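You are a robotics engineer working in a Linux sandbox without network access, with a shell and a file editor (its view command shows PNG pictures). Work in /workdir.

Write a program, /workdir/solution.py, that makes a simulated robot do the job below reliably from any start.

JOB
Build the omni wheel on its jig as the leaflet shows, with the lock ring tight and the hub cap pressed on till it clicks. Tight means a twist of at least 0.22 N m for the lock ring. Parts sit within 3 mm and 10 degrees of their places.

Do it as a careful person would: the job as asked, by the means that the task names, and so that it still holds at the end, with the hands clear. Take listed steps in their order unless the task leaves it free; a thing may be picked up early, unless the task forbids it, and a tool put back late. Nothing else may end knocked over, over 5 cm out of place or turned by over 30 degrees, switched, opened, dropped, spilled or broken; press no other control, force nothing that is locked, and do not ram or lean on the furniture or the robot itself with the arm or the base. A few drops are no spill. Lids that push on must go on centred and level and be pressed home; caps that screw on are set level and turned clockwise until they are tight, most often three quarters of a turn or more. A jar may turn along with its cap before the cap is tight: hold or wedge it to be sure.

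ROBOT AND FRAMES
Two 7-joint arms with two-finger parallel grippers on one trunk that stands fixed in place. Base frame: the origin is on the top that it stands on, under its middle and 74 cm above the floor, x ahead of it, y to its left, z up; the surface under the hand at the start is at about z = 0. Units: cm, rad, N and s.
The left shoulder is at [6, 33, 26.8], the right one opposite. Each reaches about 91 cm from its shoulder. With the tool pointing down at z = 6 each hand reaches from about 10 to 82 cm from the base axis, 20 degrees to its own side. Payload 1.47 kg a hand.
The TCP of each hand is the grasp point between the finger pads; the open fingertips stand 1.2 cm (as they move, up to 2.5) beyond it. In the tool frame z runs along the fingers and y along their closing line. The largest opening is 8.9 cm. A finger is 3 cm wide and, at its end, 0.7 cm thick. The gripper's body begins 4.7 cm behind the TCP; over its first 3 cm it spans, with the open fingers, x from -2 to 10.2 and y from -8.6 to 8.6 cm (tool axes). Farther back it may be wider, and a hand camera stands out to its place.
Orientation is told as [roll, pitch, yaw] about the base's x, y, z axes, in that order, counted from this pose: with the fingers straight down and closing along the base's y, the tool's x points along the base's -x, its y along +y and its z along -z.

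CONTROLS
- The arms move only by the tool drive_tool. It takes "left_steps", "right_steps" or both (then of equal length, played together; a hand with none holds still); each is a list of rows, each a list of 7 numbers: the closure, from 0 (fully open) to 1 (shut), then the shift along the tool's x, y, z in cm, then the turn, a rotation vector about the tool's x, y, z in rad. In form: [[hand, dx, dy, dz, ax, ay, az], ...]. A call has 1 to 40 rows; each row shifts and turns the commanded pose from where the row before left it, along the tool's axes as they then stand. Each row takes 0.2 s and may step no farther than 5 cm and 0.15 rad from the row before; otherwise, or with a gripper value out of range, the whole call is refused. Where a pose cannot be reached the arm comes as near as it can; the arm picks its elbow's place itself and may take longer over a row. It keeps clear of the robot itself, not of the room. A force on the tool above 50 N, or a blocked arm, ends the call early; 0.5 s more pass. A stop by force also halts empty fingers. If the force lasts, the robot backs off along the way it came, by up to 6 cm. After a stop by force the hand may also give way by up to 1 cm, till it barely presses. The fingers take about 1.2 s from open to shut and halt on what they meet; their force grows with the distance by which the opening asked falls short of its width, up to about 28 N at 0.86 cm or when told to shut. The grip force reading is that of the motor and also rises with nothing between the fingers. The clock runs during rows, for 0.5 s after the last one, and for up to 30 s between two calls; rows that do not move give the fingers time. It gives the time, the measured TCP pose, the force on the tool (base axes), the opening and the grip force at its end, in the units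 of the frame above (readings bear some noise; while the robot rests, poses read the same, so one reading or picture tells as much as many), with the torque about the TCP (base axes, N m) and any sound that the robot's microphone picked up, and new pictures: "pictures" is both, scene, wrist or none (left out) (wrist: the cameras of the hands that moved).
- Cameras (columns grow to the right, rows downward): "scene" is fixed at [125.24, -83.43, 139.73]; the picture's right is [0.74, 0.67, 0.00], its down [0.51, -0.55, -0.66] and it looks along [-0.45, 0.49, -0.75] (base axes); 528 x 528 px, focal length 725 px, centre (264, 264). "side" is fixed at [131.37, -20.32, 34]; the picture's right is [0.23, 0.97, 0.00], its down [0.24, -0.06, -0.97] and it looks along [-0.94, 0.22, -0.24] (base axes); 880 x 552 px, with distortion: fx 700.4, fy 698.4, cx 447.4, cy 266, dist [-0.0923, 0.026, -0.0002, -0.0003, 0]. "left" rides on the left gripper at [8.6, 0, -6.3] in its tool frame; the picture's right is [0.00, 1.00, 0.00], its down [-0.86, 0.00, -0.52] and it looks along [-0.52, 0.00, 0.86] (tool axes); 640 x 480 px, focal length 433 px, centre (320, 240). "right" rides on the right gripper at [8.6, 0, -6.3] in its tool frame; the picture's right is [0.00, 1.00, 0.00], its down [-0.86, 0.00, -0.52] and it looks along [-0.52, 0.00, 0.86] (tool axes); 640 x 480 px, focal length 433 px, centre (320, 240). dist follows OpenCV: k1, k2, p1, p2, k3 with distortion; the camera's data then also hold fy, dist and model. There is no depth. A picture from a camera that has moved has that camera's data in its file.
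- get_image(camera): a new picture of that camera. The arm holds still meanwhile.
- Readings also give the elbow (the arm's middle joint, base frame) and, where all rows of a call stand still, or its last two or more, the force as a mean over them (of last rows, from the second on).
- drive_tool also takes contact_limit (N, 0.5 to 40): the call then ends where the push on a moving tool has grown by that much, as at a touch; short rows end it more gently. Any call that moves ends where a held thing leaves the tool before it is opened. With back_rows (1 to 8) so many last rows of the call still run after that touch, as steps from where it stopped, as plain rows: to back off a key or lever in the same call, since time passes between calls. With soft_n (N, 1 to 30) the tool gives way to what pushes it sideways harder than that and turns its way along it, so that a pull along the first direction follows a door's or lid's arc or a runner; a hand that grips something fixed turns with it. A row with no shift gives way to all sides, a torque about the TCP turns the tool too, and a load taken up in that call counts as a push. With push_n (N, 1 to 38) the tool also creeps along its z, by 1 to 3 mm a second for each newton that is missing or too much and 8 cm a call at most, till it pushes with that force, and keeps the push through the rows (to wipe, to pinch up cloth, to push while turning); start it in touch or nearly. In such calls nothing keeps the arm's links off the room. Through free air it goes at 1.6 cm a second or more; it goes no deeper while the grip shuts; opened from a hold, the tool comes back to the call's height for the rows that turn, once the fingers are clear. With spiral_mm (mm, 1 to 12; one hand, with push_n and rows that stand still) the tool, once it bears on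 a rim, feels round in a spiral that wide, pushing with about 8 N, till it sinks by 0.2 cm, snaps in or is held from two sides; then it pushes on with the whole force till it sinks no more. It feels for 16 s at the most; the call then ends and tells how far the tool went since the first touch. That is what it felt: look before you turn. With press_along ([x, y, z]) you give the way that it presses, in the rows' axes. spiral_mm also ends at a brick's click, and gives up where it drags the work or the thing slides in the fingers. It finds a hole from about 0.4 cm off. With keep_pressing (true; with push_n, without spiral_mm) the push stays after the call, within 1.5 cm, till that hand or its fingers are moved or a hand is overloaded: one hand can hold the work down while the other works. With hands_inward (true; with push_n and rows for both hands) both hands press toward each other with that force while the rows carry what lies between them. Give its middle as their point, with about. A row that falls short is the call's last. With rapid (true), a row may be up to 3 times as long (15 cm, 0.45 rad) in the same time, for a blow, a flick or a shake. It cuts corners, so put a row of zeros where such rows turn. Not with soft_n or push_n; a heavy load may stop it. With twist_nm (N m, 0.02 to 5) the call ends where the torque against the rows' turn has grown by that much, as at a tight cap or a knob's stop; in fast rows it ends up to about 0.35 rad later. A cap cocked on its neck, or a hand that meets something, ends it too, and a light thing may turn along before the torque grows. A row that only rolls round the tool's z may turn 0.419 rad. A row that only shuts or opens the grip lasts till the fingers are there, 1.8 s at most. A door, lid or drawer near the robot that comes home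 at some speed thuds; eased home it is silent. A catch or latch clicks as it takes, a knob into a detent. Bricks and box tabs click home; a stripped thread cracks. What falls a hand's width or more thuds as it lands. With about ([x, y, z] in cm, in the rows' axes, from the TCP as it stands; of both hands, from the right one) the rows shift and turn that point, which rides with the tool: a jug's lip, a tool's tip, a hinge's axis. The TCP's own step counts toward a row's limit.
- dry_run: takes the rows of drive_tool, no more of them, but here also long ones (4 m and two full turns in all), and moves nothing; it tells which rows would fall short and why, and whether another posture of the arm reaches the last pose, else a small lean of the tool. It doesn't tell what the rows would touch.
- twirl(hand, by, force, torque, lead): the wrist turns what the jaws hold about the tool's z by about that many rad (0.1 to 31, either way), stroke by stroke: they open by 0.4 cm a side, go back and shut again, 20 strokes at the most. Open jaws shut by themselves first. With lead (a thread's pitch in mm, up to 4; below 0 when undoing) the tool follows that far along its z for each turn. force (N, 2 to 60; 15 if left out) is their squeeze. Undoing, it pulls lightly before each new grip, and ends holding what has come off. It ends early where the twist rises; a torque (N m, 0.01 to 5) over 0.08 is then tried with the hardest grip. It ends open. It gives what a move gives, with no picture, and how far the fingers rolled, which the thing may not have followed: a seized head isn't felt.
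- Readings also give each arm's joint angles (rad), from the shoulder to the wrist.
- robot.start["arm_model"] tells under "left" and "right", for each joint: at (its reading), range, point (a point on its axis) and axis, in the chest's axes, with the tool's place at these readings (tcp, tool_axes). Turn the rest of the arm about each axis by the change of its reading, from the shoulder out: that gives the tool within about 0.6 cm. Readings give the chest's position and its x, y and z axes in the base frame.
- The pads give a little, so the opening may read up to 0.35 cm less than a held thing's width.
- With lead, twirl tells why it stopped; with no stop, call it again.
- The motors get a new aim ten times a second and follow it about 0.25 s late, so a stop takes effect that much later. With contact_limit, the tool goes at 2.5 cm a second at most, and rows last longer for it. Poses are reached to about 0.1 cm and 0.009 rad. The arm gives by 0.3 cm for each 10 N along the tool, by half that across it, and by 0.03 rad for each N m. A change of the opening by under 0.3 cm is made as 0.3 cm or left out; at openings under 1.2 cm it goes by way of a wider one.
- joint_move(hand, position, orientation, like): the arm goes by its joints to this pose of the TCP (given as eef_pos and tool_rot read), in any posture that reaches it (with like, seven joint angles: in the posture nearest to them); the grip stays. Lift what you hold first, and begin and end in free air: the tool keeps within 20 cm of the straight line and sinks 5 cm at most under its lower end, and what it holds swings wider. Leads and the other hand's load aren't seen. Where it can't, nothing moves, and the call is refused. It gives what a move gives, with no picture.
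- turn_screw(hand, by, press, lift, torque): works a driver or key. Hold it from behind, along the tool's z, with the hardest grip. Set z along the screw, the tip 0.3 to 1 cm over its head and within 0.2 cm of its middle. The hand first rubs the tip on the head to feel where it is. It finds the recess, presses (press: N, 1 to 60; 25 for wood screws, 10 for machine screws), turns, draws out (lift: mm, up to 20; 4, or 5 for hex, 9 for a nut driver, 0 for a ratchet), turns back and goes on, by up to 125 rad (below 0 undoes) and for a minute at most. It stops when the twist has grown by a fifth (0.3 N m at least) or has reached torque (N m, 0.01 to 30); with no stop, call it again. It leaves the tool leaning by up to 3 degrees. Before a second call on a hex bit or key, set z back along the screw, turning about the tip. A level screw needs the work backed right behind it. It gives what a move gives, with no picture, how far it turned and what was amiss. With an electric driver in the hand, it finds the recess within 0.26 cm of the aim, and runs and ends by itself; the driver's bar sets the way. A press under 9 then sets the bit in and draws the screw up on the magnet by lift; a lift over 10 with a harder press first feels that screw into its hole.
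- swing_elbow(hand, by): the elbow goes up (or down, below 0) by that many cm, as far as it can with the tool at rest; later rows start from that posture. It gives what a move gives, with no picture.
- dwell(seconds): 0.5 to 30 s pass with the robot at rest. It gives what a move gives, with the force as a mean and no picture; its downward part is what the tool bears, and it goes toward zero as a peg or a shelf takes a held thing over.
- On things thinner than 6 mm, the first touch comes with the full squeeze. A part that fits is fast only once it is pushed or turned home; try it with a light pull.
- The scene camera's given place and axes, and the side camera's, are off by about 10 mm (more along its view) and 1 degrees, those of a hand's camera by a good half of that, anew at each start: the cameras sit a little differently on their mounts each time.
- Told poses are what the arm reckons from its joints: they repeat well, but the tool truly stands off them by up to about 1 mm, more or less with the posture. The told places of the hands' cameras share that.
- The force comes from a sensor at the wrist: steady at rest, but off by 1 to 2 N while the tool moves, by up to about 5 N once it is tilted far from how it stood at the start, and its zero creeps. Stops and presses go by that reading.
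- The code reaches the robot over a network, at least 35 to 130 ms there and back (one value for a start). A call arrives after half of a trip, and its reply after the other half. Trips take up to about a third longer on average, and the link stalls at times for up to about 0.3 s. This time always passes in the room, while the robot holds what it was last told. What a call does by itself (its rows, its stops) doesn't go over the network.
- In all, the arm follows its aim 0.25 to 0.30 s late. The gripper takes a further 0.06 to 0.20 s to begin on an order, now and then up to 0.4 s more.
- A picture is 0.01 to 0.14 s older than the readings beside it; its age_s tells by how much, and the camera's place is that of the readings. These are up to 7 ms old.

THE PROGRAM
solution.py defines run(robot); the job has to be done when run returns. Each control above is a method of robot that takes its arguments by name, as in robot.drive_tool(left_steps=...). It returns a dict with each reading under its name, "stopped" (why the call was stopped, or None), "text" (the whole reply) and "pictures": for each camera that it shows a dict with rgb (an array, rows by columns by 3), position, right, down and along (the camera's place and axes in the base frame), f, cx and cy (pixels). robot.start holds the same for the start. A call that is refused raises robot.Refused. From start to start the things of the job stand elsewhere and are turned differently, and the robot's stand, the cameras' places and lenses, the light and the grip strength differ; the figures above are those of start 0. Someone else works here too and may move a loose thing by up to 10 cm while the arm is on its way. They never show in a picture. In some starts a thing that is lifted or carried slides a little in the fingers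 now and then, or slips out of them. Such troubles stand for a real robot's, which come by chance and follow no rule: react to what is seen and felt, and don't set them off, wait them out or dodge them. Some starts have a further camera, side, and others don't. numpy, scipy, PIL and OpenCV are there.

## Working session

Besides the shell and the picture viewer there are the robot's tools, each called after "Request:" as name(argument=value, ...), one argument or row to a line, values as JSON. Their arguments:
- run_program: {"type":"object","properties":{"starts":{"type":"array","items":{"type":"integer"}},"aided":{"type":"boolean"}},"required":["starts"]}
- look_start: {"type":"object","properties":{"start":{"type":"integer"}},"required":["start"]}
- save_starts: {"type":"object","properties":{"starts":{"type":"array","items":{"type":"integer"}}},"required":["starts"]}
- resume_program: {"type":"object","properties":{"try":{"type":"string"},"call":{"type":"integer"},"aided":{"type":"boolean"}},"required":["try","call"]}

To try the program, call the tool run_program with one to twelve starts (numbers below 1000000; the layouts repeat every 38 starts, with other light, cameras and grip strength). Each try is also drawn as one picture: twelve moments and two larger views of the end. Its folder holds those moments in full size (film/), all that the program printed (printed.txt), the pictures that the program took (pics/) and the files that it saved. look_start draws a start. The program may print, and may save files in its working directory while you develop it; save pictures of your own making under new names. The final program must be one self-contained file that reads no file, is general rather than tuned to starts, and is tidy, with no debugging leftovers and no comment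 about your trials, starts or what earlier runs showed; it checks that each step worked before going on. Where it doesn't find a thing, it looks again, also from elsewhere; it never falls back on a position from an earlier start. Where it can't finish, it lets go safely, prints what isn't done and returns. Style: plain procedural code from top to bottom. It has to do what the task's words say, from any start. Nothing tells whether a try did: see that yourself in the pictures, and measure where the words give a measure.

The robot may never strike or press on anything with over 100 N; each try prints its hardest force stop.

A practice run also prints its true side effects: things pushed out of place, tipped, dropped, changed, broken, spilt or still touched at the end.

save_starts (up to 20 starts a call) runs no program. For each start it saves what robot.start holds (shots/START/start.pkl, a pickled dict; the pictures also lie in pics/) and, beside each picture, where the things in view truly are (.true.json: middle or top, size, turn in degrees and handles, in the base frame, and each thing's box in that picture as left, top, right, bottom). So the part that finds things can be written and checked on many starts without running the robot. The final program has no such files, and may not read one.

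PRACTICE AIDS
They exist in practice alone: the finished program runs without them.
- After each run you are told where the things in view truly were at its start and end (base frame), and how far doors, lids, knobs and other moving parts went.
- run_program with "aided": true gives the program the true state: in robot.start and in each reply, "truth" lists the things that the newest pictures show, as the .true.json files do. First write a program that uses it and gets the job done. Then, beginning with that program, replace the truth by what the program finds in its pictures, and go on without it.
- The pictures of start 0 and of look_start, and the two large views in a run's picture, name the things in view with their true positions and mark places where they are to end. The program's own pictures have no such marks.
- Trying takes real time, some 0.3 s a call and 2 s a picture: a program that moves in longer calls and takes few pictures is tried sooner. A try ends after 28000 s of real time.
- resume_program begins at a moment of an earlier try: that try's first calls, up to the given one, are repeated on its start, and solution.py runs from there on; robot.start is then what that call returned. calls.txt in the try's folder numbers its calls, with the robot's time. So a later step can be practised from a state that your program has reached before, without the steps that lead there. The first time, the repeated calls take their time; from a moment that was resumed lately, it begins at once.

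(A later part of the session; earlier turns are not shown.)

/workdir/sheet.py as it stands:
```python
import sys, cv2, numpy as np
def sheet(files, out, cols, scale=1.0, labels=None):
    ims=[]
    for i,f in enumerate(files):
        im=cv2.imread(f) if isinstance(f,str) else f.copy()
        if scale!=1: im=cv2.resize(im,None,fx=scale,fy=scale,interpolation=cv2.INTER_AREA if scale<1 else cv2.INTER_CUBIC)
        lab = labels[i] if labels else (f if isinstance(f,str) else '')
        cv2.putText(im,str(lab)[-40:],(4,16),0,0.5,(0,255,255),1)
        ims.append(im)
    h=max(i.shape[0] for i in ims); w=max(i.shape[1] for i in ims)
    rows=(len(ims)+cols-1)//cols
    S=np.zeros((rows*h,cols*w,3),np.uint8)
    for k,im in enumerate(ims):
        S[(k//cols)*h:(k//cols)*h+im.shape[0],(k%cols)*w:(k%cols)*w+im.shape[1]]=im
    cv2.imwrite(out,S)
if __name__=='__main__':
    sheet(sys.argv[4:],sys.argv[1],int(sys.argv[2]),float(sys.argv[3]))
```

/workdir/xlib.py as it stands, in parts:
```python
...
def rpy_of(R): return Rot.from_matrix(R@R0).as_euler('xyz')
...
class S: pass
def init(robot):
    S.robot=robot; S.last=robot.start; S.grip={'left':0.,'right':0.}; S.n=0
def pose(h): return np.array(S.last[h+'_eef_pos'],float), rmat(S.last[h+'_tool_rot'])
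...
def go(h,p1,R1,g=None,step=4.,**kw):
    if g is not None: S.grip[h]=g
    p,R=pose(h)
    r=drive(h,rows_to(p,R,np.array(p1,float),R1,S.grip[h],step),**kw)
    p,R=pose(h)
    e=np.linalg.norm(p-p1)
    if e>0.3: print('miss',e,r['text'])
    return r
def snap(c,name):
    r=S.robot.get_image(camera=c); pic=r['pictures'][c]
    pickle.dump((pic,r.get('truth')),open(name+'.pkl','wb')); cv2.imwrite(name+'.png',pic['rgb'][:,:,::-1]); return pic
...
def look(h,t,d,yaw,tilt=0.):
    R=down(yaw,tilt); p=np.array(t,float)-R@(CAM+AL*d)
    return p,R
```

View /tmp/a.png

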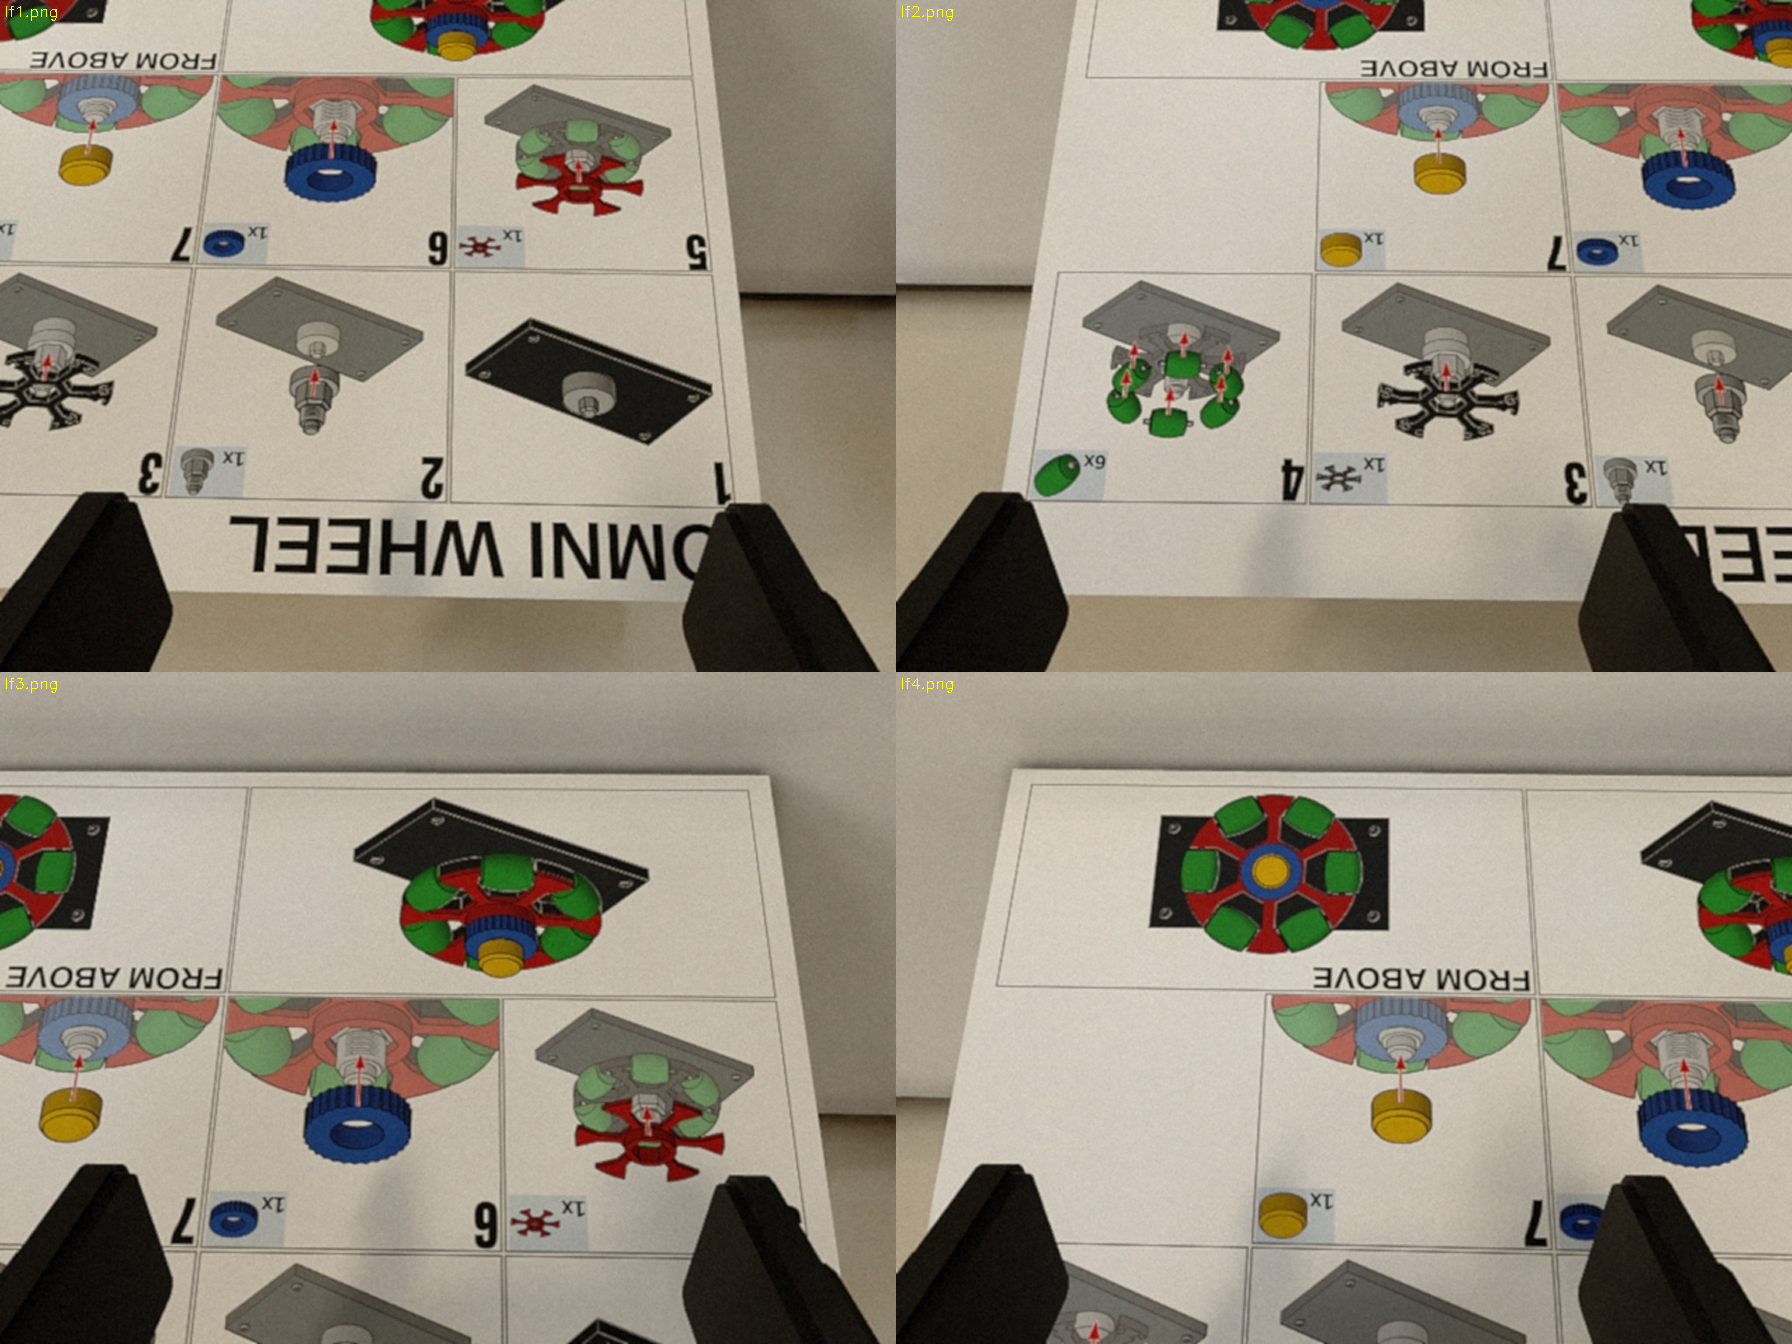

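View /tmp/b.png

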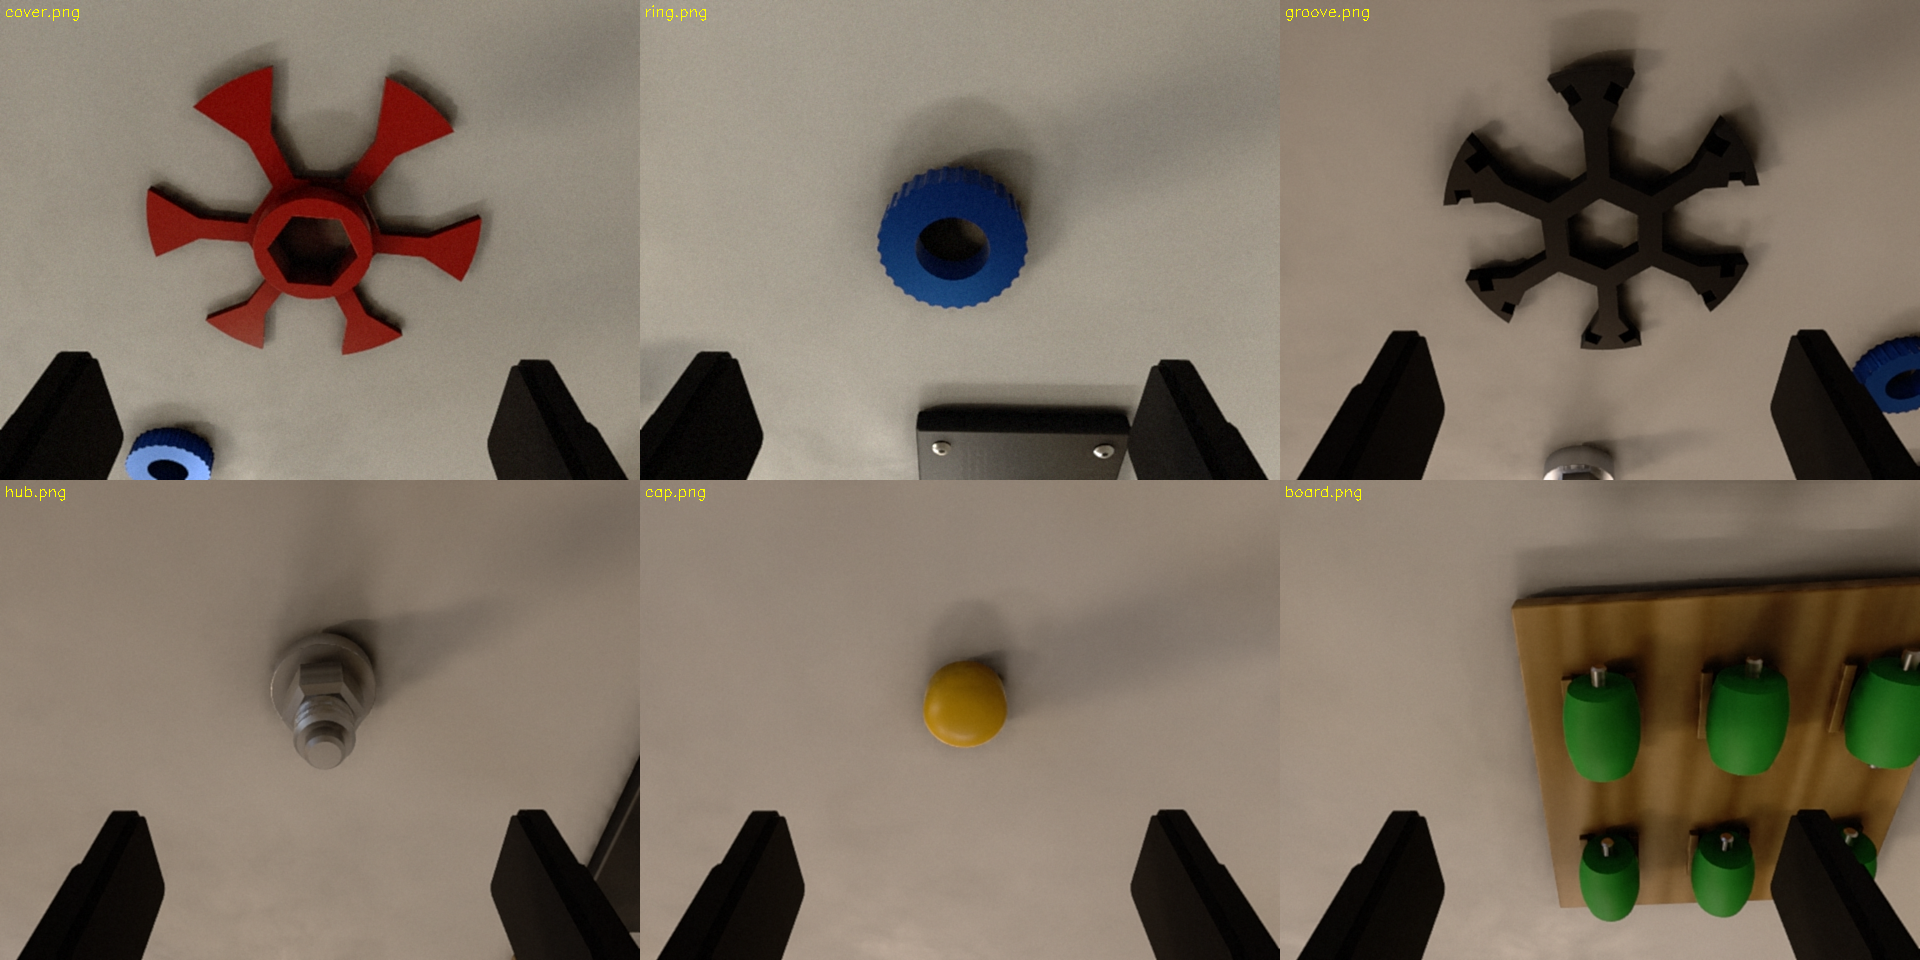

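```bash
cd /workdir; cat >> xlib.py <<'E'

def zero_model(start,h):
    m=start['arm_model'][h]; pts=np.array(m['point'],float)+[0,0,26.8]; ax=np.array(m['axis'],float); ax/=np.linalg.norm(ax,axis=1)[:,None]
    tcp=np.array(m['tcp'],float)+[0,0,26.8]; R=np.array(m['tool_axes'],float).T
    for i in range(6,-1,-1):
        Q=Rot.from_rotvec(-ax[i]*m['at'][i]).as_matrix()
        pts[i+1:]=(pts[i+1:]-pts[i])@Q.T+pts[i]; ax[i+1:]=ax[i+1:]@Q.T; tcp=Q@(tcp-pts[i])+pts[i]; R=Q@R
    return pts,ax,tcp,R,np.array(m['range'])
def fk(M,q):
    pts,ax,tcp,R,_=M; Q=np.eye(3); t=np.zeros(3); P=[];A=[]
    for i in range(7):
        P.append(Q@pts[i]+t); A.append(Q@ax[i])
        Ri=Rot.from_rotvec(ax[i]*q[i]).as_matrix()
        t=t+Q@(pts[i]-Ri@pts[i]); Q=Q@Ri
    return Q@tcp+t,Q@R,np.array(P),np.array(A)
def ik(M,p,R,q,ref=None):
    q=np.array(q,float)
    for it in range(200):
        pc,Rc,P,A=fk(M,q)
        e=np.r_[(p-pc)/30,Rot.from_matrix(R@Rc.T).as_rotvec()]
        J=np.r_[np.cross(A,pc-P).T/30,A.T]
        Ji=J.T@np.linalg.inv(J@J.T+1e-4*np.eye(6))
        dq=Ji@e
        if ref is not None and it<150:
            n=np.linalg.svd(J)[2][-1]; w=np.array([0,0,1,0,0,0,0.]); dq+=0.3*n*(n@(w*(ref-q)))
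        q=np.clip(q+dq*min(1,0.3/(np.abs(dq).max()+1e-9)),M[4][:,0],M[4][:,1])
    return q,np.linalg.norm(e)
E
python3 - <<'E'
exec(open('/workdir/xlib.py').read())
np.set_printoptions(precision=3,suppress=True)
for s in (0,9):
  st=pickle.load(open(f'/workdir/shots/{s}/start.pkl','rb'))
  for h in ('left','right'):
    M=zero_model(st,h); print(h,np.c_[M[0],M[1]],M[2],M[3].ravel())
import json
for s in range(38):
    st=pickle.load(open(f'/workdir/shots/{s}/start.pkl','rb'))
    if s%4==0: print(s,st['left_joint angles'],st['right_joint angles'])
E
cat > solution.py <<'E'
exec(open('/workdir/xlib.py').read())
def jm(h,p,R,j7=None):
    M=zero_model(S.robot.start,h); q0=np.array(S.last[h+'_joint angles'])
    q,e=ik(M,np.array(p,float),R,q0,np.zeros(7))
    try:
        r=S.robot.joint_move(hand=h,position=[float(x) for x in p],orientation=[float(x) for x in rpy_of(R)],like=[float(x) for x in q]); S.last=r
        print('jm',np.round(e,4),np.round(q,3),r[h+'_joint angles'],r['clock'],r['stopped'],np.round(pose(h)[0]-p,2), r['text'].split('chest axes')[1][60:])
    except S.robot.Refused as ex: print('refused',ex)
def run(robot):
    init(robot)
    h='right'
    J=[46.5,8,2]
    k=0
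    for t,nm,views in [(J,'jig',[(24,0,0),(24,1.0,0),(24,2.0,0),(24,2.8,0),(16,1,-.54),(16,0,-.54),(14,0.5,0),(14,1,0.4)]),
                 ([41.3,-13.4,3],'hub',[(14,0,0),(14,1,0),(14,0.5,0.7),(13,0.5,-.54)]),
                 ([24,-11.8,1],'groove',[(15,0,-.54),(15,1,0),(15,1,0.5)]),
                 ([22,11.4,1],'cover',[(16,1,-.54),(16,1,0),(16,1,0.5)]),
                 ([32.8,3.6,1],'ring',[(13,1,-.54),(14,1,0.5)]),
                 ([71.5,-20.3,1],'cap',[(14,0,0.5)]),
                 ([66,3,2],'board',[(15,0.5,0.2),(15,1.5,0.4)])]:
        for i,(d,yaw,tilt) in enumerate(views):
            p,R=look(h,t,d,yaw,-tilt)
            if p[2]<7: print('low',nm,i,p); p,R=look(h,t,d+ (7-p[2])*1.5,yaw,-tilt)
            pc,Rc=pose(h)
            if pc[2]<14: go(h,pc+[0,0,14-pc[2]],Rc)
            jm(h,np.r_[p[:2],max(p[2],15)],R)
            go(h,p,R); snap(h,f'{nm}{i}')
    pickle.dump(S.last,open('last.pkl','wb'))
E
```

```text
left [[  6.     33.     26.8     0.      0.     -1.   ]
 [  6.     33.     26.8    -0.      1.      0.   ]
 [  6.008  32.997  56.105  -0.      0.     -1.   ]
 [ 11.252  32.998  56.106  -0.      1.      0.   ]
 [  3.504  33.     90.357   0.      0.     -1.   ]
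 [  3.504  33.     90.357  -0.      1.      0.   ]
 [ -4.093  32.997 100.058  -0.      0.     -1.   ]] [ -4.091  32.994 115.038] [-1.  0.  0. -0. -1. -0.  0. -0.  1.]
right [[  6.    -33.     26.8     0.      0.      1.   ]
 [  6.    -33.     26.8     0.      1.      0.   ]
 [  6.002 -33.002  56.099  -0.      0.      1.   ]
 [ 11.252 -33.001  56.104  -0.      1.      0.   ]
 [  3.505 -33.004  90.352  -0.     -0.      1.   ]
 [  3.505 -33.004  90.352   0.      1.     -0.   ]
 [ -4.102 -33.003 100.051  -0.      0.      1.   ]] [ -4.111 -32.997 115.031] [-1. -0. -0.  0. -1.  0. -0.  0.  1.]
left [[  6.     33.     26.8     0.      0.     -1.   ]
 [  6.     33.     26.8     0.      1.      0.   ]
 [  6.004  32.999  56.099  -0.     -0.     -1.   ]
 [ 11.249  32.997  56.105   0.      1.     -0.   ]
 [  3.501  33.003  90.361   0.     -0.     -1.   ]
 [  3.501  33.003  90.361  -0.      1.     -0.   ]
 [ -4.095  33.004 100.056   0.     -0.     -1.   ]] [ -4.092  33.002 115.036] [-1. -0. -0.  0. -1.  0. -0.  0.  1.]
right [[  6.    -33.     26.8     0.      0.      1.   ]
 [  6.    -33.     26.8    -0.      1.      0.   ]
 [  5.999 -33.005  56.104   0.     -0.      1.   ]
 [ 11.25  -32.999  56.101  -0.      1.      0.   ]
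 [  3.502 -33.003  90.347  -0.     -0.      1.   ]
 [  3.502 -33.003  90.347  -0.      1.      0.   ]
 [ -4.098 -33.006 100.038  -0.     -0.      1.   ]] [ -4.099 -32.999 115.018] [-1.  0. -0. -0. -1. -0. -0. -0.  1.]
0 [0.421, -0.339, -0.073, 2.272, -0.026, 1.208, -2.782] [1.422, -0.531, -0.833, 2.094, -0.389, 1.433, -2.423]
4 [0.433, 0.199, 0.309, 1.726, -0.063, 1.227, -2.386] [-1.513, -0.265, -0.03, 2.03, -0.009, 1.381, 1.599]
8 [0.703, -0.173, -0.22, 2.079, -0.04, 1.23, -2.642] [0.307, -0.508, -0.073, 2.19, -0.037, 1.461, -2.892]
12 [0.759, 0.059, 0.087, 1.798, -0.005, 1.285, -2.293] [-1.382, -0.264, -0.141, 1.939, -0.037, 1.463, 1.625]
16 [0.813, -0.22, -0.126, 1.955, -0.028, 1.405, -2.447] [0.33, -0.478, -0.077, 2.328, -0.037, 1.29, -2.869]
20 [0.841, -0.237, -0.161, 2.042, -0.038, 1.335, -2.447] [1.456, -0.784, -1.033, 2.152, -0.654, 1.484, -2.491]
24 [0.429, 0.098, 0.237, 1.738, -0.024, 1.307, -2.471] [-0.944, -0.639, 0.654, 2.323, 0.38, 1.367, 2.669]
28 [1.011, -0.396, -0.347, 2.072, -0.133, 1.445, -2.436] [1.122, -0.555, -0.651, 2.204, -0.33, 1.405, -2.538]
32 [0.351, 0.377, 0.36, 1.478, -0.134, 1.311, -2.419] [-1.515, -0.258, -0.03, 1.937, -0.007, 1.463, 1.599]
36 [1.358, -0.499, -0.984, 2.18, -0.429, 1.281, -2.574] [1.005, -0.473, -0.358, 2.091, -0.161, 1.501, -2.445]
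```

Request:
run_program(
  starts=[0],
)

```text
start 0: the program ran to its end; ended at 107 s after 86 calls; force stops 0; side effects: none; picture: runs/004_start0/film.png
truly, at the start (base frame, cm): wheel hub middle [41.3, -13.4, 2.8], turned 65.0 degrees; grooved plate middle [24.0, -11.8, 0.5], turned -27.0 degrees; cover plate middle [18.3, 11.4, 0.7], turned -5.0 degrees; roller middle [66.2, 2.9, 2.4], turned -87.0 degrees; roller middle [74.2, 3.2, 2.4], turned 93.0 degrees; roller middle [65.9, 7.9, 2.4], turned -87.0 degrees; roller middle [73.9, 8.2, 2.4], turned 93.0 degrees; roller middle [65.7, 12.9, 2.4], turned -87.0 degrees; roller middle [73.7, 13.3, 2.4], turned -87.0 degrees; lock ring middle [32.8, 3.6, 0.6], turned 109.0 degrees; hub cap middle [71.5, -20.3, 0.8], turned -43.0 degrees; wheel leaflet middle [59.8, 34.2, 13.3], turned 0.0 degrees; roller board middle [69.9, 8.0, 0.7], turned 3.0 degrees
truly, at the end (base frame, cm): wheel hub middle [41.3, -13.4, 2.8], turned 65.0 degrees; grooved plate middle [24.0, -11.8, 0.5], turned -27.0 degrees; cover plate middle [18.3, 11.4, 0.7], turned -5.0 degrees; roller middle [66.2, 2.9, 2.4], turned -87.0 degrees; roller middle [74.2, 3.2, 2.4], turned 93.0 degrees; roller middle [65.9, 7.9, 2.4], turned -87.0 degrees; roller middle [73.9, 8.2, 2.4], turned 93.0 degrees; roller middle [65.7, 12.9, 2.4], turned -87.0 degrees; roller middle [73.7, 13.3, 2.4], turned -87.0 degrees; lock ring middle [32.8, 3.6, 0.6], turned 109.0 degrees; hub cap middle [71.5, -20.3, 0.8], turned -43.0 degrees; roller board middle [69.9, 8.0, 0.7], turned 3.0 degrees; wheel leaflet middle [59.8, 34.2, 13.3], turned 0.0 degrees
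59, 26.57]
left_tool_rot: [0.0, 0.0, 0.0]
left_wrist_force: [0.1, 0.2, 0.2]
left_ft_torque: [-0.03, 0.02, 0.0]
left_grip_width: 8.88
left_grip_force: 0.0
left_joint angles: [0.421, -0.339, -0.073, 2.272, -0.026, 1.208, -2.782]
left_elbow: [1.79, 35.31, 56.21]
right_eef_pos: [23.3, 5.95, 12.76]
right_tool_rot: [0.0, 0.129, 0.998]
right_wrist_force: [-0.2, -0.1, 0.0]
right_ft_torque: [0.01, -0.03, 0.0]
right_grip_width: 8.88
right_grip_force: 0.1
right_joint angles: [-1.208, -1.176, 1.651, 1.691, -2.042, -1.548, -0.712]
right_elbow: [1.3, -5.7, 37.68]
right hand out of reach, approached as far as the arm can: row 1 (row 1: the arm would meet the robot's body; short by 1.1 cm and 0.017 rad)
right joints allow a turn about the tool's z of: [0.175, 0.0]
chest position: [-0.0, -0.01, 26.79]
chest axes: [[1.0, 0.0, 0.0], [0.0, 1.0, 0.0], [0.0, 0.0, 1.0]]
refused it found no way there; nothing moved
low ring 0 [35.01506657  7.04976178  4.17451252]
refused it found no way there; nothing moved
miss 7.850246001334893 clock: 79.9
left_eef_pos: [41.5, 20.6, 26.57]
left_tool_rot: [0.0, 0.0, 0.0]
left_wrist_force: [0.2, 0.1, 0.2]
left_ft_torque: [-0.01, 0.03, 0.0]
left_grip_width: 8.88
left_grip_force: 0.0
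left_joint angles: [0.421, -0.339, -0.073, 2.272, -0.026, 1.208, -2.782]
left_elbow: [1.79, 35.31, 56.21]
right_eef_pos: [27.71, 7.77, 11.21]
right_tool_rot: [-0.002, 0.019, 1.002]
right_wrist_force: [0.0, 0.4, -0.3]
right_ft_torque: [-0.06, -0.01, 0.0]
right_grip_width: 8.88
right_grip_force: 0.1
right_joint angles: [-1.321, -1.086, 1.782, 1.628, -2.068, -1.372, -0.702]
right_elbow: [4.5, -6.09, 39.48]
right hand out of reach, approached as far as the arm can: row 5 (row 5: the arm would meet the other arm; short by 0.9 cm and 0.052 rad)
right joints allow a turn about the tool's z of: [3.84, -0.175]
chest position: [-0.0, -0.01, 26.79]
chest axes: [[1.0, 0.0, 0.0], [0.0, 1.0, 0.0], [0.0, 0.0, 1.0]]
low ring 1 [31.97538239  2.31573416  6.64629888]
refused it found no way there; nothing moved
low cap 0 [ 69.97378476 -20.3          6.64629888]
jm 0.1592 [-2.714 -1.849  0.419  1.084 -0.507 -1.658 -0.05 ] [-2.464, -1.663, 1.004, 1.159, -1.054, -1.567, -0.333] 86.7 None [-0.02  0.02  0.04] 
jm 0.2908 [-2.35  -1.389  1.504  0.594 -1.563 -1.577 -0.309] [0.045, 0.862, 0.785, 1.283, -0.689, 1.049, -2.759] 98.2 None [ 0.01  0.01 -0.04] 
jm 0.6094 [-0.293  1.64   1.901  1.281 -1.533  1.52  -3.054] [0.948, 0.885, -0.859, 1.293, 1.087, 1.227, 1.58] 106.0 None [ 0.   -0.01  0.04]
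```

```bash
cd /workdir; grep "^jm\|^refus\|^low\|^miss\|out of reach" runs/004_start0/printed.txt | cut -c1-250; cd runs/004_start0; python3 ../../sheet.py /tmp/a.png 4 0.75 jig?.png hub?.png groove?.png cover?.png ring?.png cap0.png board?.png
```

```text
refused it found no way there; nothing moved
jm 0.0107 [-0.06   0.47   0.965  1.845 -0.441  1.06  -3.054] [-0.065, 0.473, 0.972, 1.845, -0.449, 1.059, -3.058] 5.3 None [ 0.01  0.05 -0.02] 
jm 0.6349 [-0.193  1.573  1.934  1.642 -1.546  1.934 -3.054] [-1.541, -1.684, 1.1, 1.639, 1.66, 2.047, 1.15] 11.7 None [-0.   -0.01 -0.03] 
jm 0.2549 [-2.286 -2.025  0.132  1.616  2.923  2.604  0.937] [-1.82, -1.922, 0.728, 1.527, 2.112, 2.327, 0.517] 14.1 None [ 0.02 -0.02  0.02] 
refused it found no way there; nothing moved
miss 6.861757163648933 clock: 18.5
right hand out of reach, approached as far as the arm can: row 5 (row 5: the arm would meet the other arm; short by 0.6 cm and 0.122 rad)
jm 0.6045 [-2.329 -1.41   1.356  0.42   1.966  2.293  3.054] [0.387, 1.36, 1.426, 0.424, -0.922, 2.056, -2.194] 24.1 None [0.02 0.02 0.  ] 
jm 0.0 [ 0.785  0.47   0.     1.638 -0.     1.034 -2.857] [0.75, 0.471, 0.04, 1.637, -0.023, 1.035, -2.845] 28.7 None [-0.01 -0.09 -0.04] 
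jm 0.0001 [-0.198  0.37   0.98   2.157 -0.471  0.419 -3.054] [-0.209, 0.377, 0.991, 2.159, -0.494, 0.419, -3.039] 33.0 None [-0.04 -0.01 -0.05] 
jm 0.0 [ 0.491 -0.073  0.     2.363 -0.     0.852 -2.65 ] [0.464, -0.077, 0.024, 2.367, 0.007, 0.848, -2.66] 37.2 None [-0.06 -0.03  0.01] 
jm 0.4814 [ 1.398 -0.112 -0.865  2.361 -0.113  0.856 -3.054] [2.056, -0.649, -1.414, 2.313, -0.744, 1.086, -3.056] 41.9 None [ 0.   -0.02 -0.04] 
jm 0.0 [ 0.491 -0.268 -0.031  2.591 -2.981 -0.12  -0.194] [0.494, -0.271, -0.058, 2.599, -2.909, -0.115, -0.284] 47.9 None [-0.03 -0.04 -0.08] 
low hub 3 [ 44.89780769 -11.4345087    6.17451252]
jm 0.2588 [ 0.535  1.155 -0.107  0.676 -3.054 -1.658 -0.034] [-0.232, 0.654, 0.949, 1.649, -0.389, 1.653, -2.81] 53.6 None [-0.02  0.04  0.02] 
low groove 0 [ 28.09390188 -11.8          6.17445817]
jm 0.0 [ 0.56  -0.072  0.     2.36   0.285  1.333 -2.717] [0.4, -0.075, 0.157, 2.36, 0.295, 1.335, -2.726] 57.6 None [ 0.01 -0.01  0.02] 
jm 0.0003 [ 1.26  -0.587 -0.395  2.771 -0.267  0.939 -3.054] [1.278, -0.586, -0.412, 2.768, -0.278, 0.941, -3.047] 61.6 None [ 0.   -0.01 -0.05] 
jm 0.2151 [ 1.084 -1.504 -0.709  3.159 -0.815  0.921 -2.94 ] [0.007, -0.651, 0.295, 2.899, -2.257, -0.668, -1.381] 66.6 None [-0.03  0.01  0.02] 
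refused it found no way there; nothing moved
miss 10.867030349854067 clock: 72.0
right hand out of reach, approached as far as the arm can: row 6 (row 6: the arm would meet the other arm; short by 3.5 cm and 0.122 rad)
refused it found no way there; nothing moved
miss 7.288228018110534 clock: 74.4
right hand out of reach, approached as far as the arm can: row 1 (row 1: the arm would meet the robot's body; short by 1.1 cm and 0.017 rad)
refused it found no way there; nothing moved
low ring 0 [35.01506657  7.04976178  4.17451252]
refused it found no way there; nothing moved
miss 7.850246001334893 clock: 79.9
right hand out of reach, approached as far as the arm can: row 5 (row 5: the arm would meet the other arm; short by 0.9 cm and 0.052 rad)
low ring 1 [31.97538239  2.31573416  6.64629888]
refused it found no way there; nothing moved
low cap 0 [ 69.97378476 -20.3          6.64629888]
jm 0.1592 [-2.714 -1.849  0.419  1.084 -0.507 -1.658 -0.05 ] [-2.464, -1.663, 1.004, 1.159, -1.054, -1.567, -0.333] 86.7 None [-0.02  0.02  0.04] 
jm 0.2908 [-2.35  -1.389  1.504  0.594 -1.563 -1.577 -0.309] [0.045, 0.862, 0.785, 1.283, -0.689, 1.049, -2.759] 98.2 None [ 0.01  0.01 -0.04] 
jm 0.6094 [-0.293  1.64   1.901  1.281 -1.533  1.52  -3.054] [0.948, 0.885, -0.859, 1.293, 1.087, 1.227, 1.58] 106.0 None [ 0.   -0.01  0.04] 
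```

View /tmp/a.png

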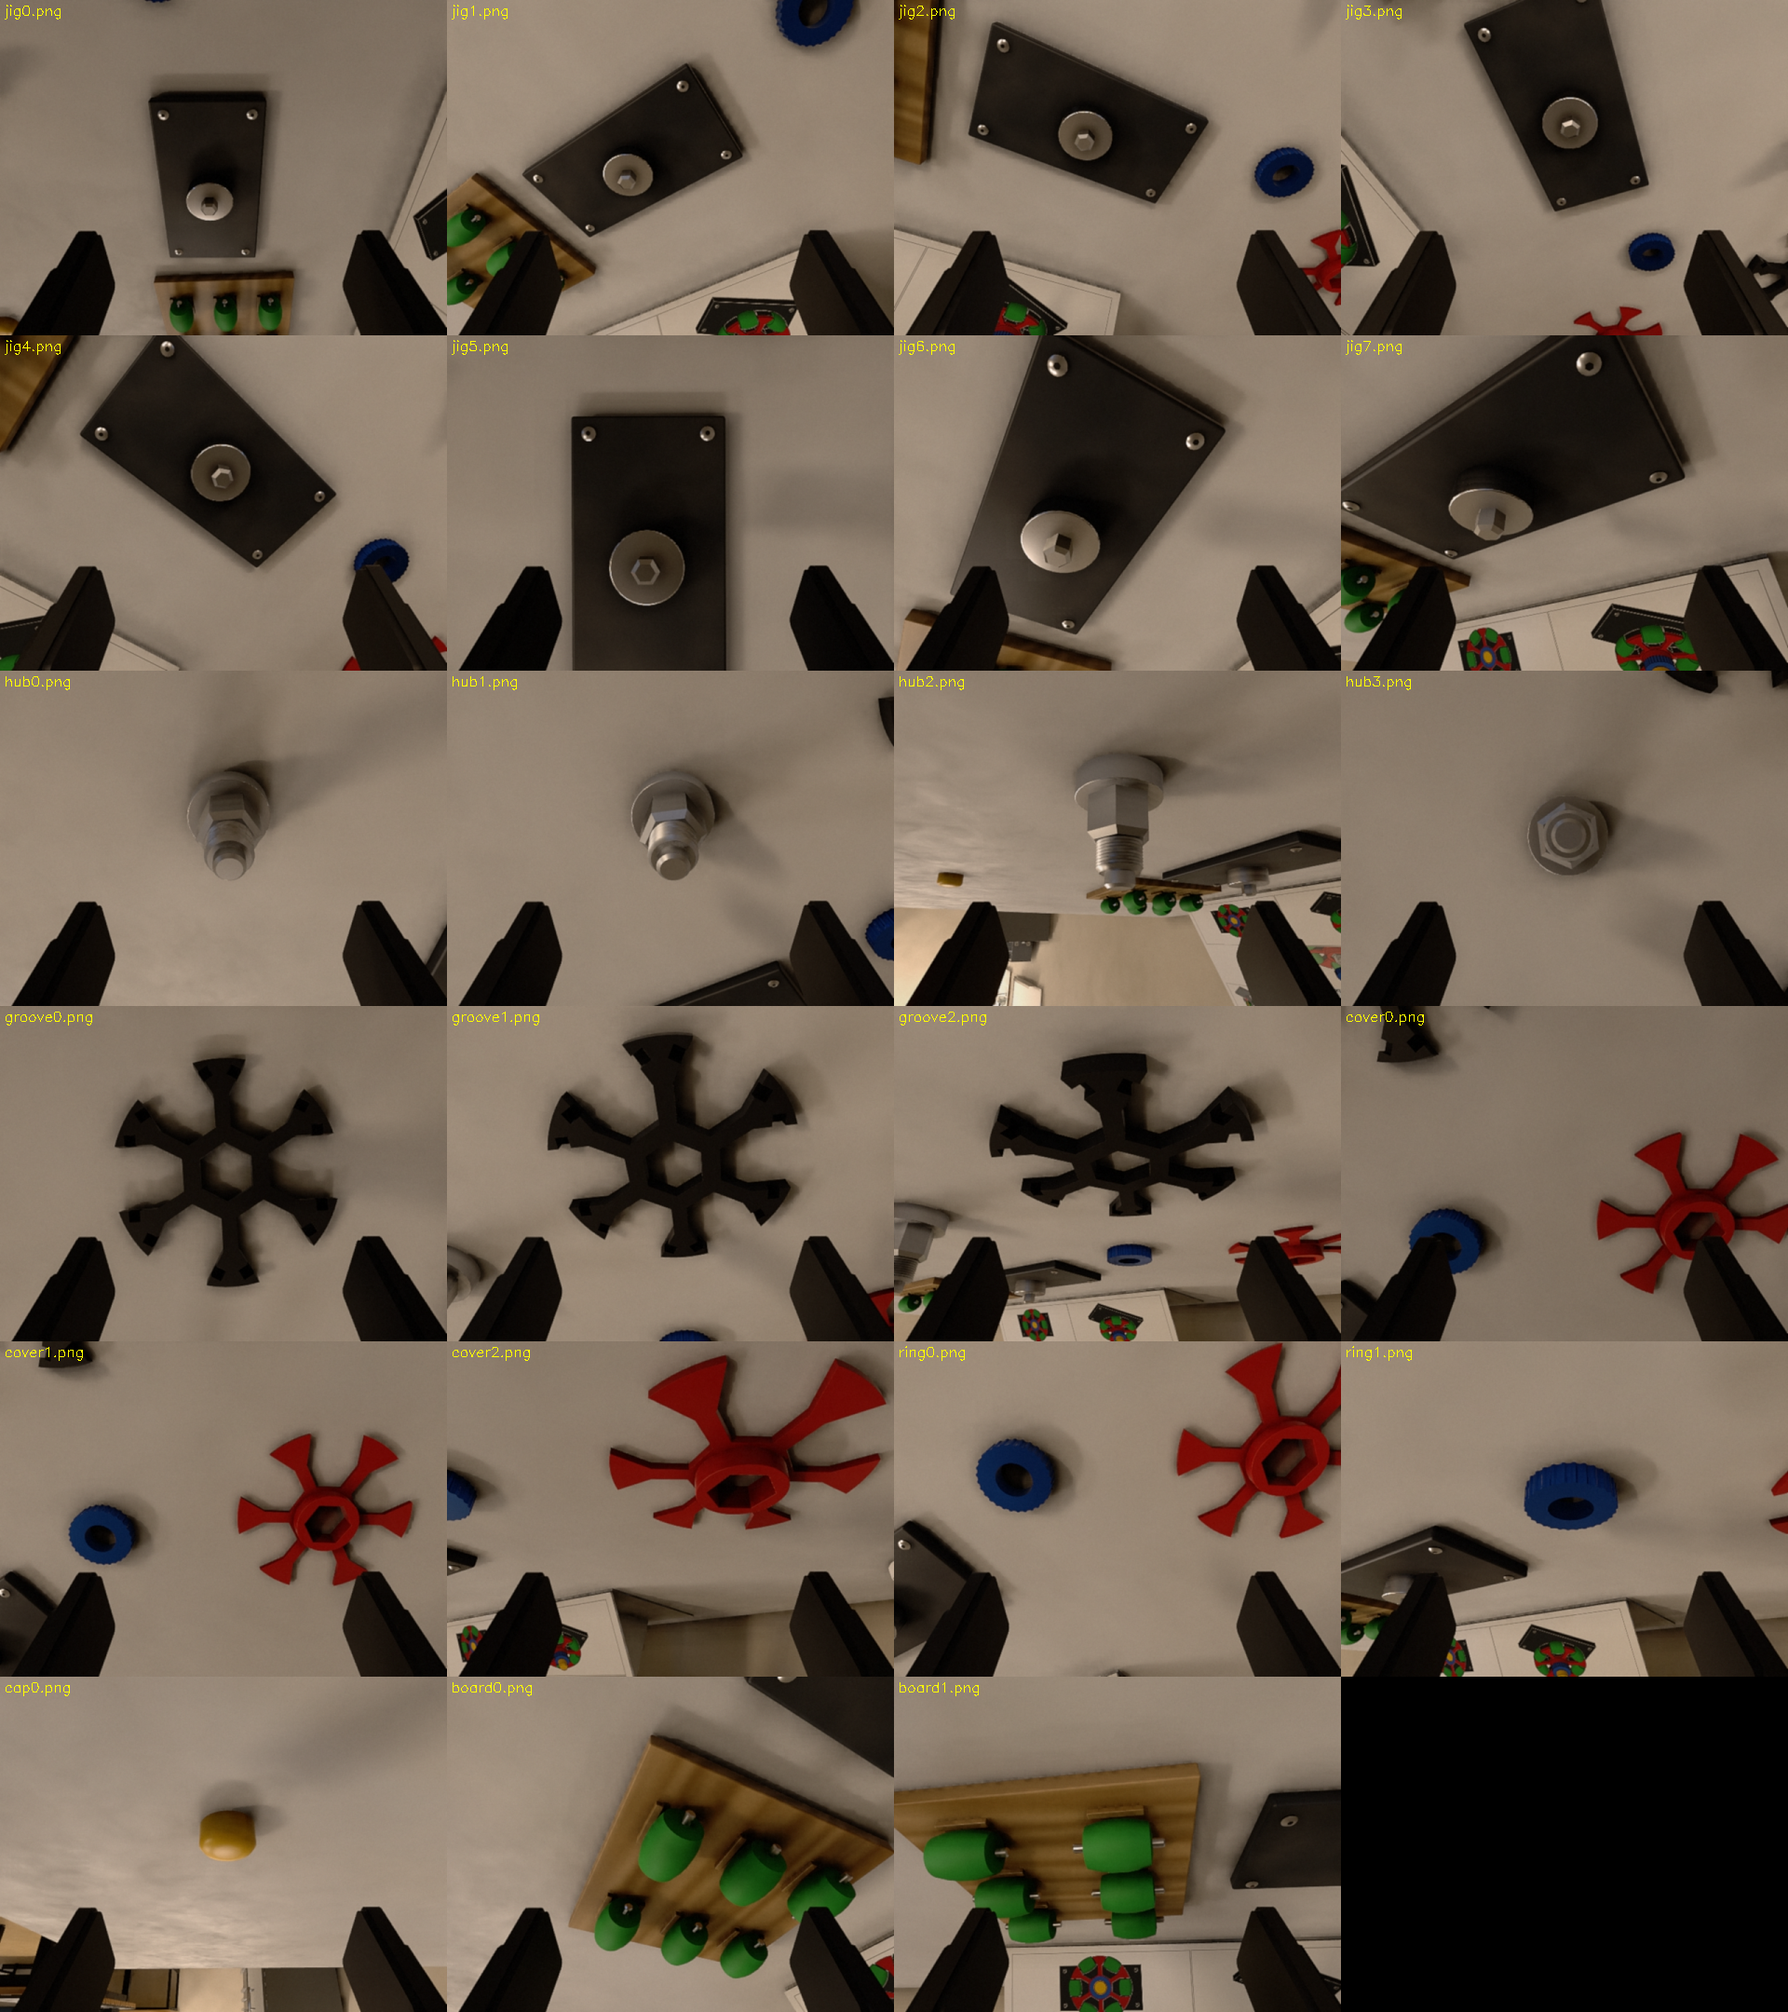

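```bash
cd /workdir; cat > cal0.py <<'E'
import numpy as np, cv2, pickle
from scipy.spatial.transform import Rotation as Rot
from scipy.optimize import least_squares
np.set_printoptions(precision=3,suppress=True,linewidth=150)
def load(n,run='004_start0'): return pickle.load(open(f'/workdir/runs/{run}/{n}.pkl','rb'))[0]
def cam(pic,c):
    R=np.c_[pic['right'],pic['down'],pic['along']]; 
    return pic['position']+R@c[:3], R@Rot.from_rotvec(c[3:6]).as_matrix(), pic['f']*(1+(c[6] if len(c)>6 else 0))
def proj(pic,c,X):
    p,R,f=cam(pic,c); Y=(np.atleast_2d(X)-p)@R
    return np.c_[pic['cx']-.5+f*Y[:,0]/Y[:,2],pic['cy']-.5+f*Y[:,1]/Y[:,2]]
def back(pic,c,uv,z):
    p,R,f=cam(pic,c); uv=np.atleast_2d(uv); d=np.c_[(uv[:,0]-pic['cx']+.5)/f,(uv[:,1]-pic['cy']+.5)/f,np.ones(len(uv))]@R.T
    return p+d*((z-p[2])/d[:,2])[:,None]
def screws(pic):
    g=cv2.cvtColor(pic['rgb'],cv2.COLOR_RGB2GRAY)
    dark=(g<55).astype(np.uint8)
    dark=cv2.morphologyEx(dark,cv2.MORPH_OPEN,np.ones((2,2),np.uint8))
    cs,hi=cv2.findContours(dark,cv2.RETR_CCOMP,cv2.CHAIN_APPROX_NONE)
    o=[]
    for c,h in zip(cs,hi[0]):
        if h[3]>=0 and 40<cv2.contourArea(c)<1200:
            (x,y),(a,b),_=cv2.fitEllipse(c); o.append((x-.5,y-.5))
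    return np.array(o)
if __name__=='__main__':
    obs=[]
    for i in range(8):
        pic=load(f'jig{i}'); s=screws(pic); X=back(pic,np.zeros(6),s,1.0)
        for uv,x in zip(s,X):
            if abs(x[0]-47)<12 and abs(x[1]-8)<7 and np.hypot(x[0]-47,x[1]-8)>5: obs.append((i,int(x[0]>47)*2+int(x[1]>8),uv,pic,x))
    print(len(obs))
    X0=np.array([np.mean([o[4] for o in obs if o[1]==k],0) for k in range(4)])
    for free_f in (0,1):
        def res(v):
            c=np.r_[v[:6],v[6]*free_f]; X=v[7:].reshape(4,3)
            return np.concatenate([proj(o[3],c,X[o[1]])[0]-o[2] for o in obs]+[[v[6]*.01]])
        r=least_squares(res,np.r_[np.zeros(7),X0.ravel()],loss='soft_l1')
        print(r.x[:7],'\n',r.x[7:].reshape(4,3),np.std(r.fun)); 
        if not free_f: np.save('c0.npy',r.x[:6]); print(r.fun[:-1].reshape(-1,2).T, [o[0] for o in obs])
E
python3 cal0.py
```

```text
18
numpy/_core/fromnumeric.py:3860: RuntimeWarning: Mean of empty slice.
  return _methods._mean(a, axis=axis, dtype=dtype,
numpy/_core/_methods.py:144: RuntimeWarning: invalid value encountered in scalar divide
  ret = ret.dtype.type(ret / rcount)
Traceback (most recent call last):
  File "/workdir/cal0.py", line 32, in <module>
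    X0=np.array([np.mean([o[4] for o in obs if o[1]==k],0) for k in range(4)])
ValueError: setting an array element with a sequence. The requested array has an inhomogeneous shape after 1 dimensions. The detected shape was (4,) + inhomogeneous part.
```

```bash
cd /workdir; python3 - <<'E'
from cal0 import *
for i in range(8):
    pic=load(f'jig{i}'); s=screws(pic); print(i,back(pic,np.zeros(6),s,1.0)[:,:2].ravel())
E
```

```text
0 [65.315  2.898 64.851 13.304 65.104  8.121 57.02  10.114 42.604  3.364 42.541 10.051]
1 [52.177 30.237 50.171 31.731 45.531 32.343 45.428 31.255 46.878 30.171 48.349 29.083 49.823 27.975 51.273 26.892 64.966  3.311 56.907  9.935 56.977
  3.25  42.402  9.859 42.442  3.165]
2 [48.151 31.813 21.492 12.474 42.438  9.68  57.049  9.764 42.483  2.96  57.1    3.046]
3 [25.457 -7.347 42.141 30.945 45.93  29.779 49.049  6.554 42.643  9.589 42.688  2.878 57.261  9.691]
4 [49.202  6.707 42.552  9.586 42.589  2.871 57.163  9.682 57.201  2.969]
5 [42.576 10.054 42.613  3.423]
6 [56.871  9.993 42.527  9.93  42.565  3.313]
7 [88.138 41.494 83.483 40.867 79.542 40.917 62.996 60.05  56.818 62.304 52.297 50.663 59.972 47.136 53.944 42.044 49.881 38.478 50.268 32.264 74.808
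 15.326 66.407  9.295 42.431  9.806 44.814  2.191 42.469  3.211]
```

```bash
cd /workdir; python3 - <<'E'
s=open('cal0.py').read()
s=s.replace("if abs(x[0]-47)<12 and abs(x[1]-8)<7 and np.hypot(x[0]-47,x[1]-8)>5: obs.append((i,int(x[0]>47)*2+int(x[1]>8),uv,pic,x))","if abs(abs(x[0]-49.8)-7.3)<.8 and abs(abs(x[1]-6.4)-3.35)<.8: obs.append((i,int(x[0]>49.8)*2+int(x[1]>6.4),uv,pic,x))")
open('cal0.py','w').write(s)
E
python3 cal0.py
```

```text
25
[-0.153  0.054 -0.301 -0.001 -0.004  0.018  0.   ] 
 [[42.525  3.13   0.97 ]
 [42.61   9.927  0.988]
 [57.373  2.957  0.835]
 [57.446  9.776  0.856]] 0.41153575396970193
[[ 0.61  -0.106  0.235 -0.379 -0.269  0.367  0.518 -0.079 -0.093 -0.246  0.179  0.137 -0.185  0.431  0.165 -0.382  0.353 -0.177 -0.428 -1.331  0.552
   0.81   0.306 -1.104 -0.151]
 [-0.01  -0.233  0.104  0.393  0.207  0.058  0.05  -0.518 -0.612 -0.426 -0.576  0.132 -0.188 -0.209  0.358  0.272  0.226  0.554  0.034  0.319  0.156
  -0.136 -0.548 -0.022  0.362]] [0, 0, 0, 1, 1, 1, 1, 2, 2, 2, 2, 3, 3, 3, 4, 4, 4, 4, 5, 5, 6, 6, 6, 7, 7]
[-0.151  0.042 -0.32  -0.001 -0.004  0.017 -0.015] 
 [[42.47   3.051  0.978]
 [42.537  9.951  0.977]
 [57.508  2.886  0.898]
 [57.593  9.793  0.916]] 0.3757351642854556
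```

```bash
cd /workdir; cat >> cal0.py <<'E'
def ortho(pic,c,o,ex,ey,size,ppc=60,gain=1,gamma=1,grid=1.0):
    w,h=size; u=(np.arange(int(w*ppc))+.5)/ppc-w/2; v=(np.arange(int(h*ppc))+.5)/ppc-h/2
    U,V=np.meshgrid(u,-v); X=np.array(o)+U[...,None]*np.array(ex)+V[...,None]*np.array(ey)
    uv=proj(pic,c,X.reshape(-1,3)).reshape(*U.shape,2).astype(np.float32)
    im=cv2.remap(pic['rgb'][:,:,::-1].copy(),uv[...,0],uv[...,1],cv2.INTER_CUBIC)
    im=np.clip(((im/255.)**gamma)*255*gain,0,255).astype(np.uint8)
    if grid:
        for a in np.arange(-int(w/2/grid),int(w/2/grid)+1)*grid:
            for b in np.arange(-int(h/2/grid),int(h/2/grid)+1)*grid:
                cv2.drawMarker(im,(int((a+w/2)*ppc),int((h/2-b)*ppc)),(0,255,255) if a or b else (0,0,255),cv2.MARKER_CROSS,5)
    return im
E
python3 - <<'E'
from cal0 import *
from sheet import sheet
c=np.load('c0.npy')
def ax(d): a=np.radians(d); return [np.cos(a),np.sin(a),0],[-np.sin(a),np.cos(a),0]
ims=[ortho(load('groove0'),c,[24,-11.8,.9],*ax(-27),(14,14),68,1.8,.6),ortho(load('cover1'),c,[18.3,11.4,.4],*ax(-5),(14,14),68,1.3,.7)]
sheet(ims,'/tmp/a.png',2)
E
```

```text
(no output)
```

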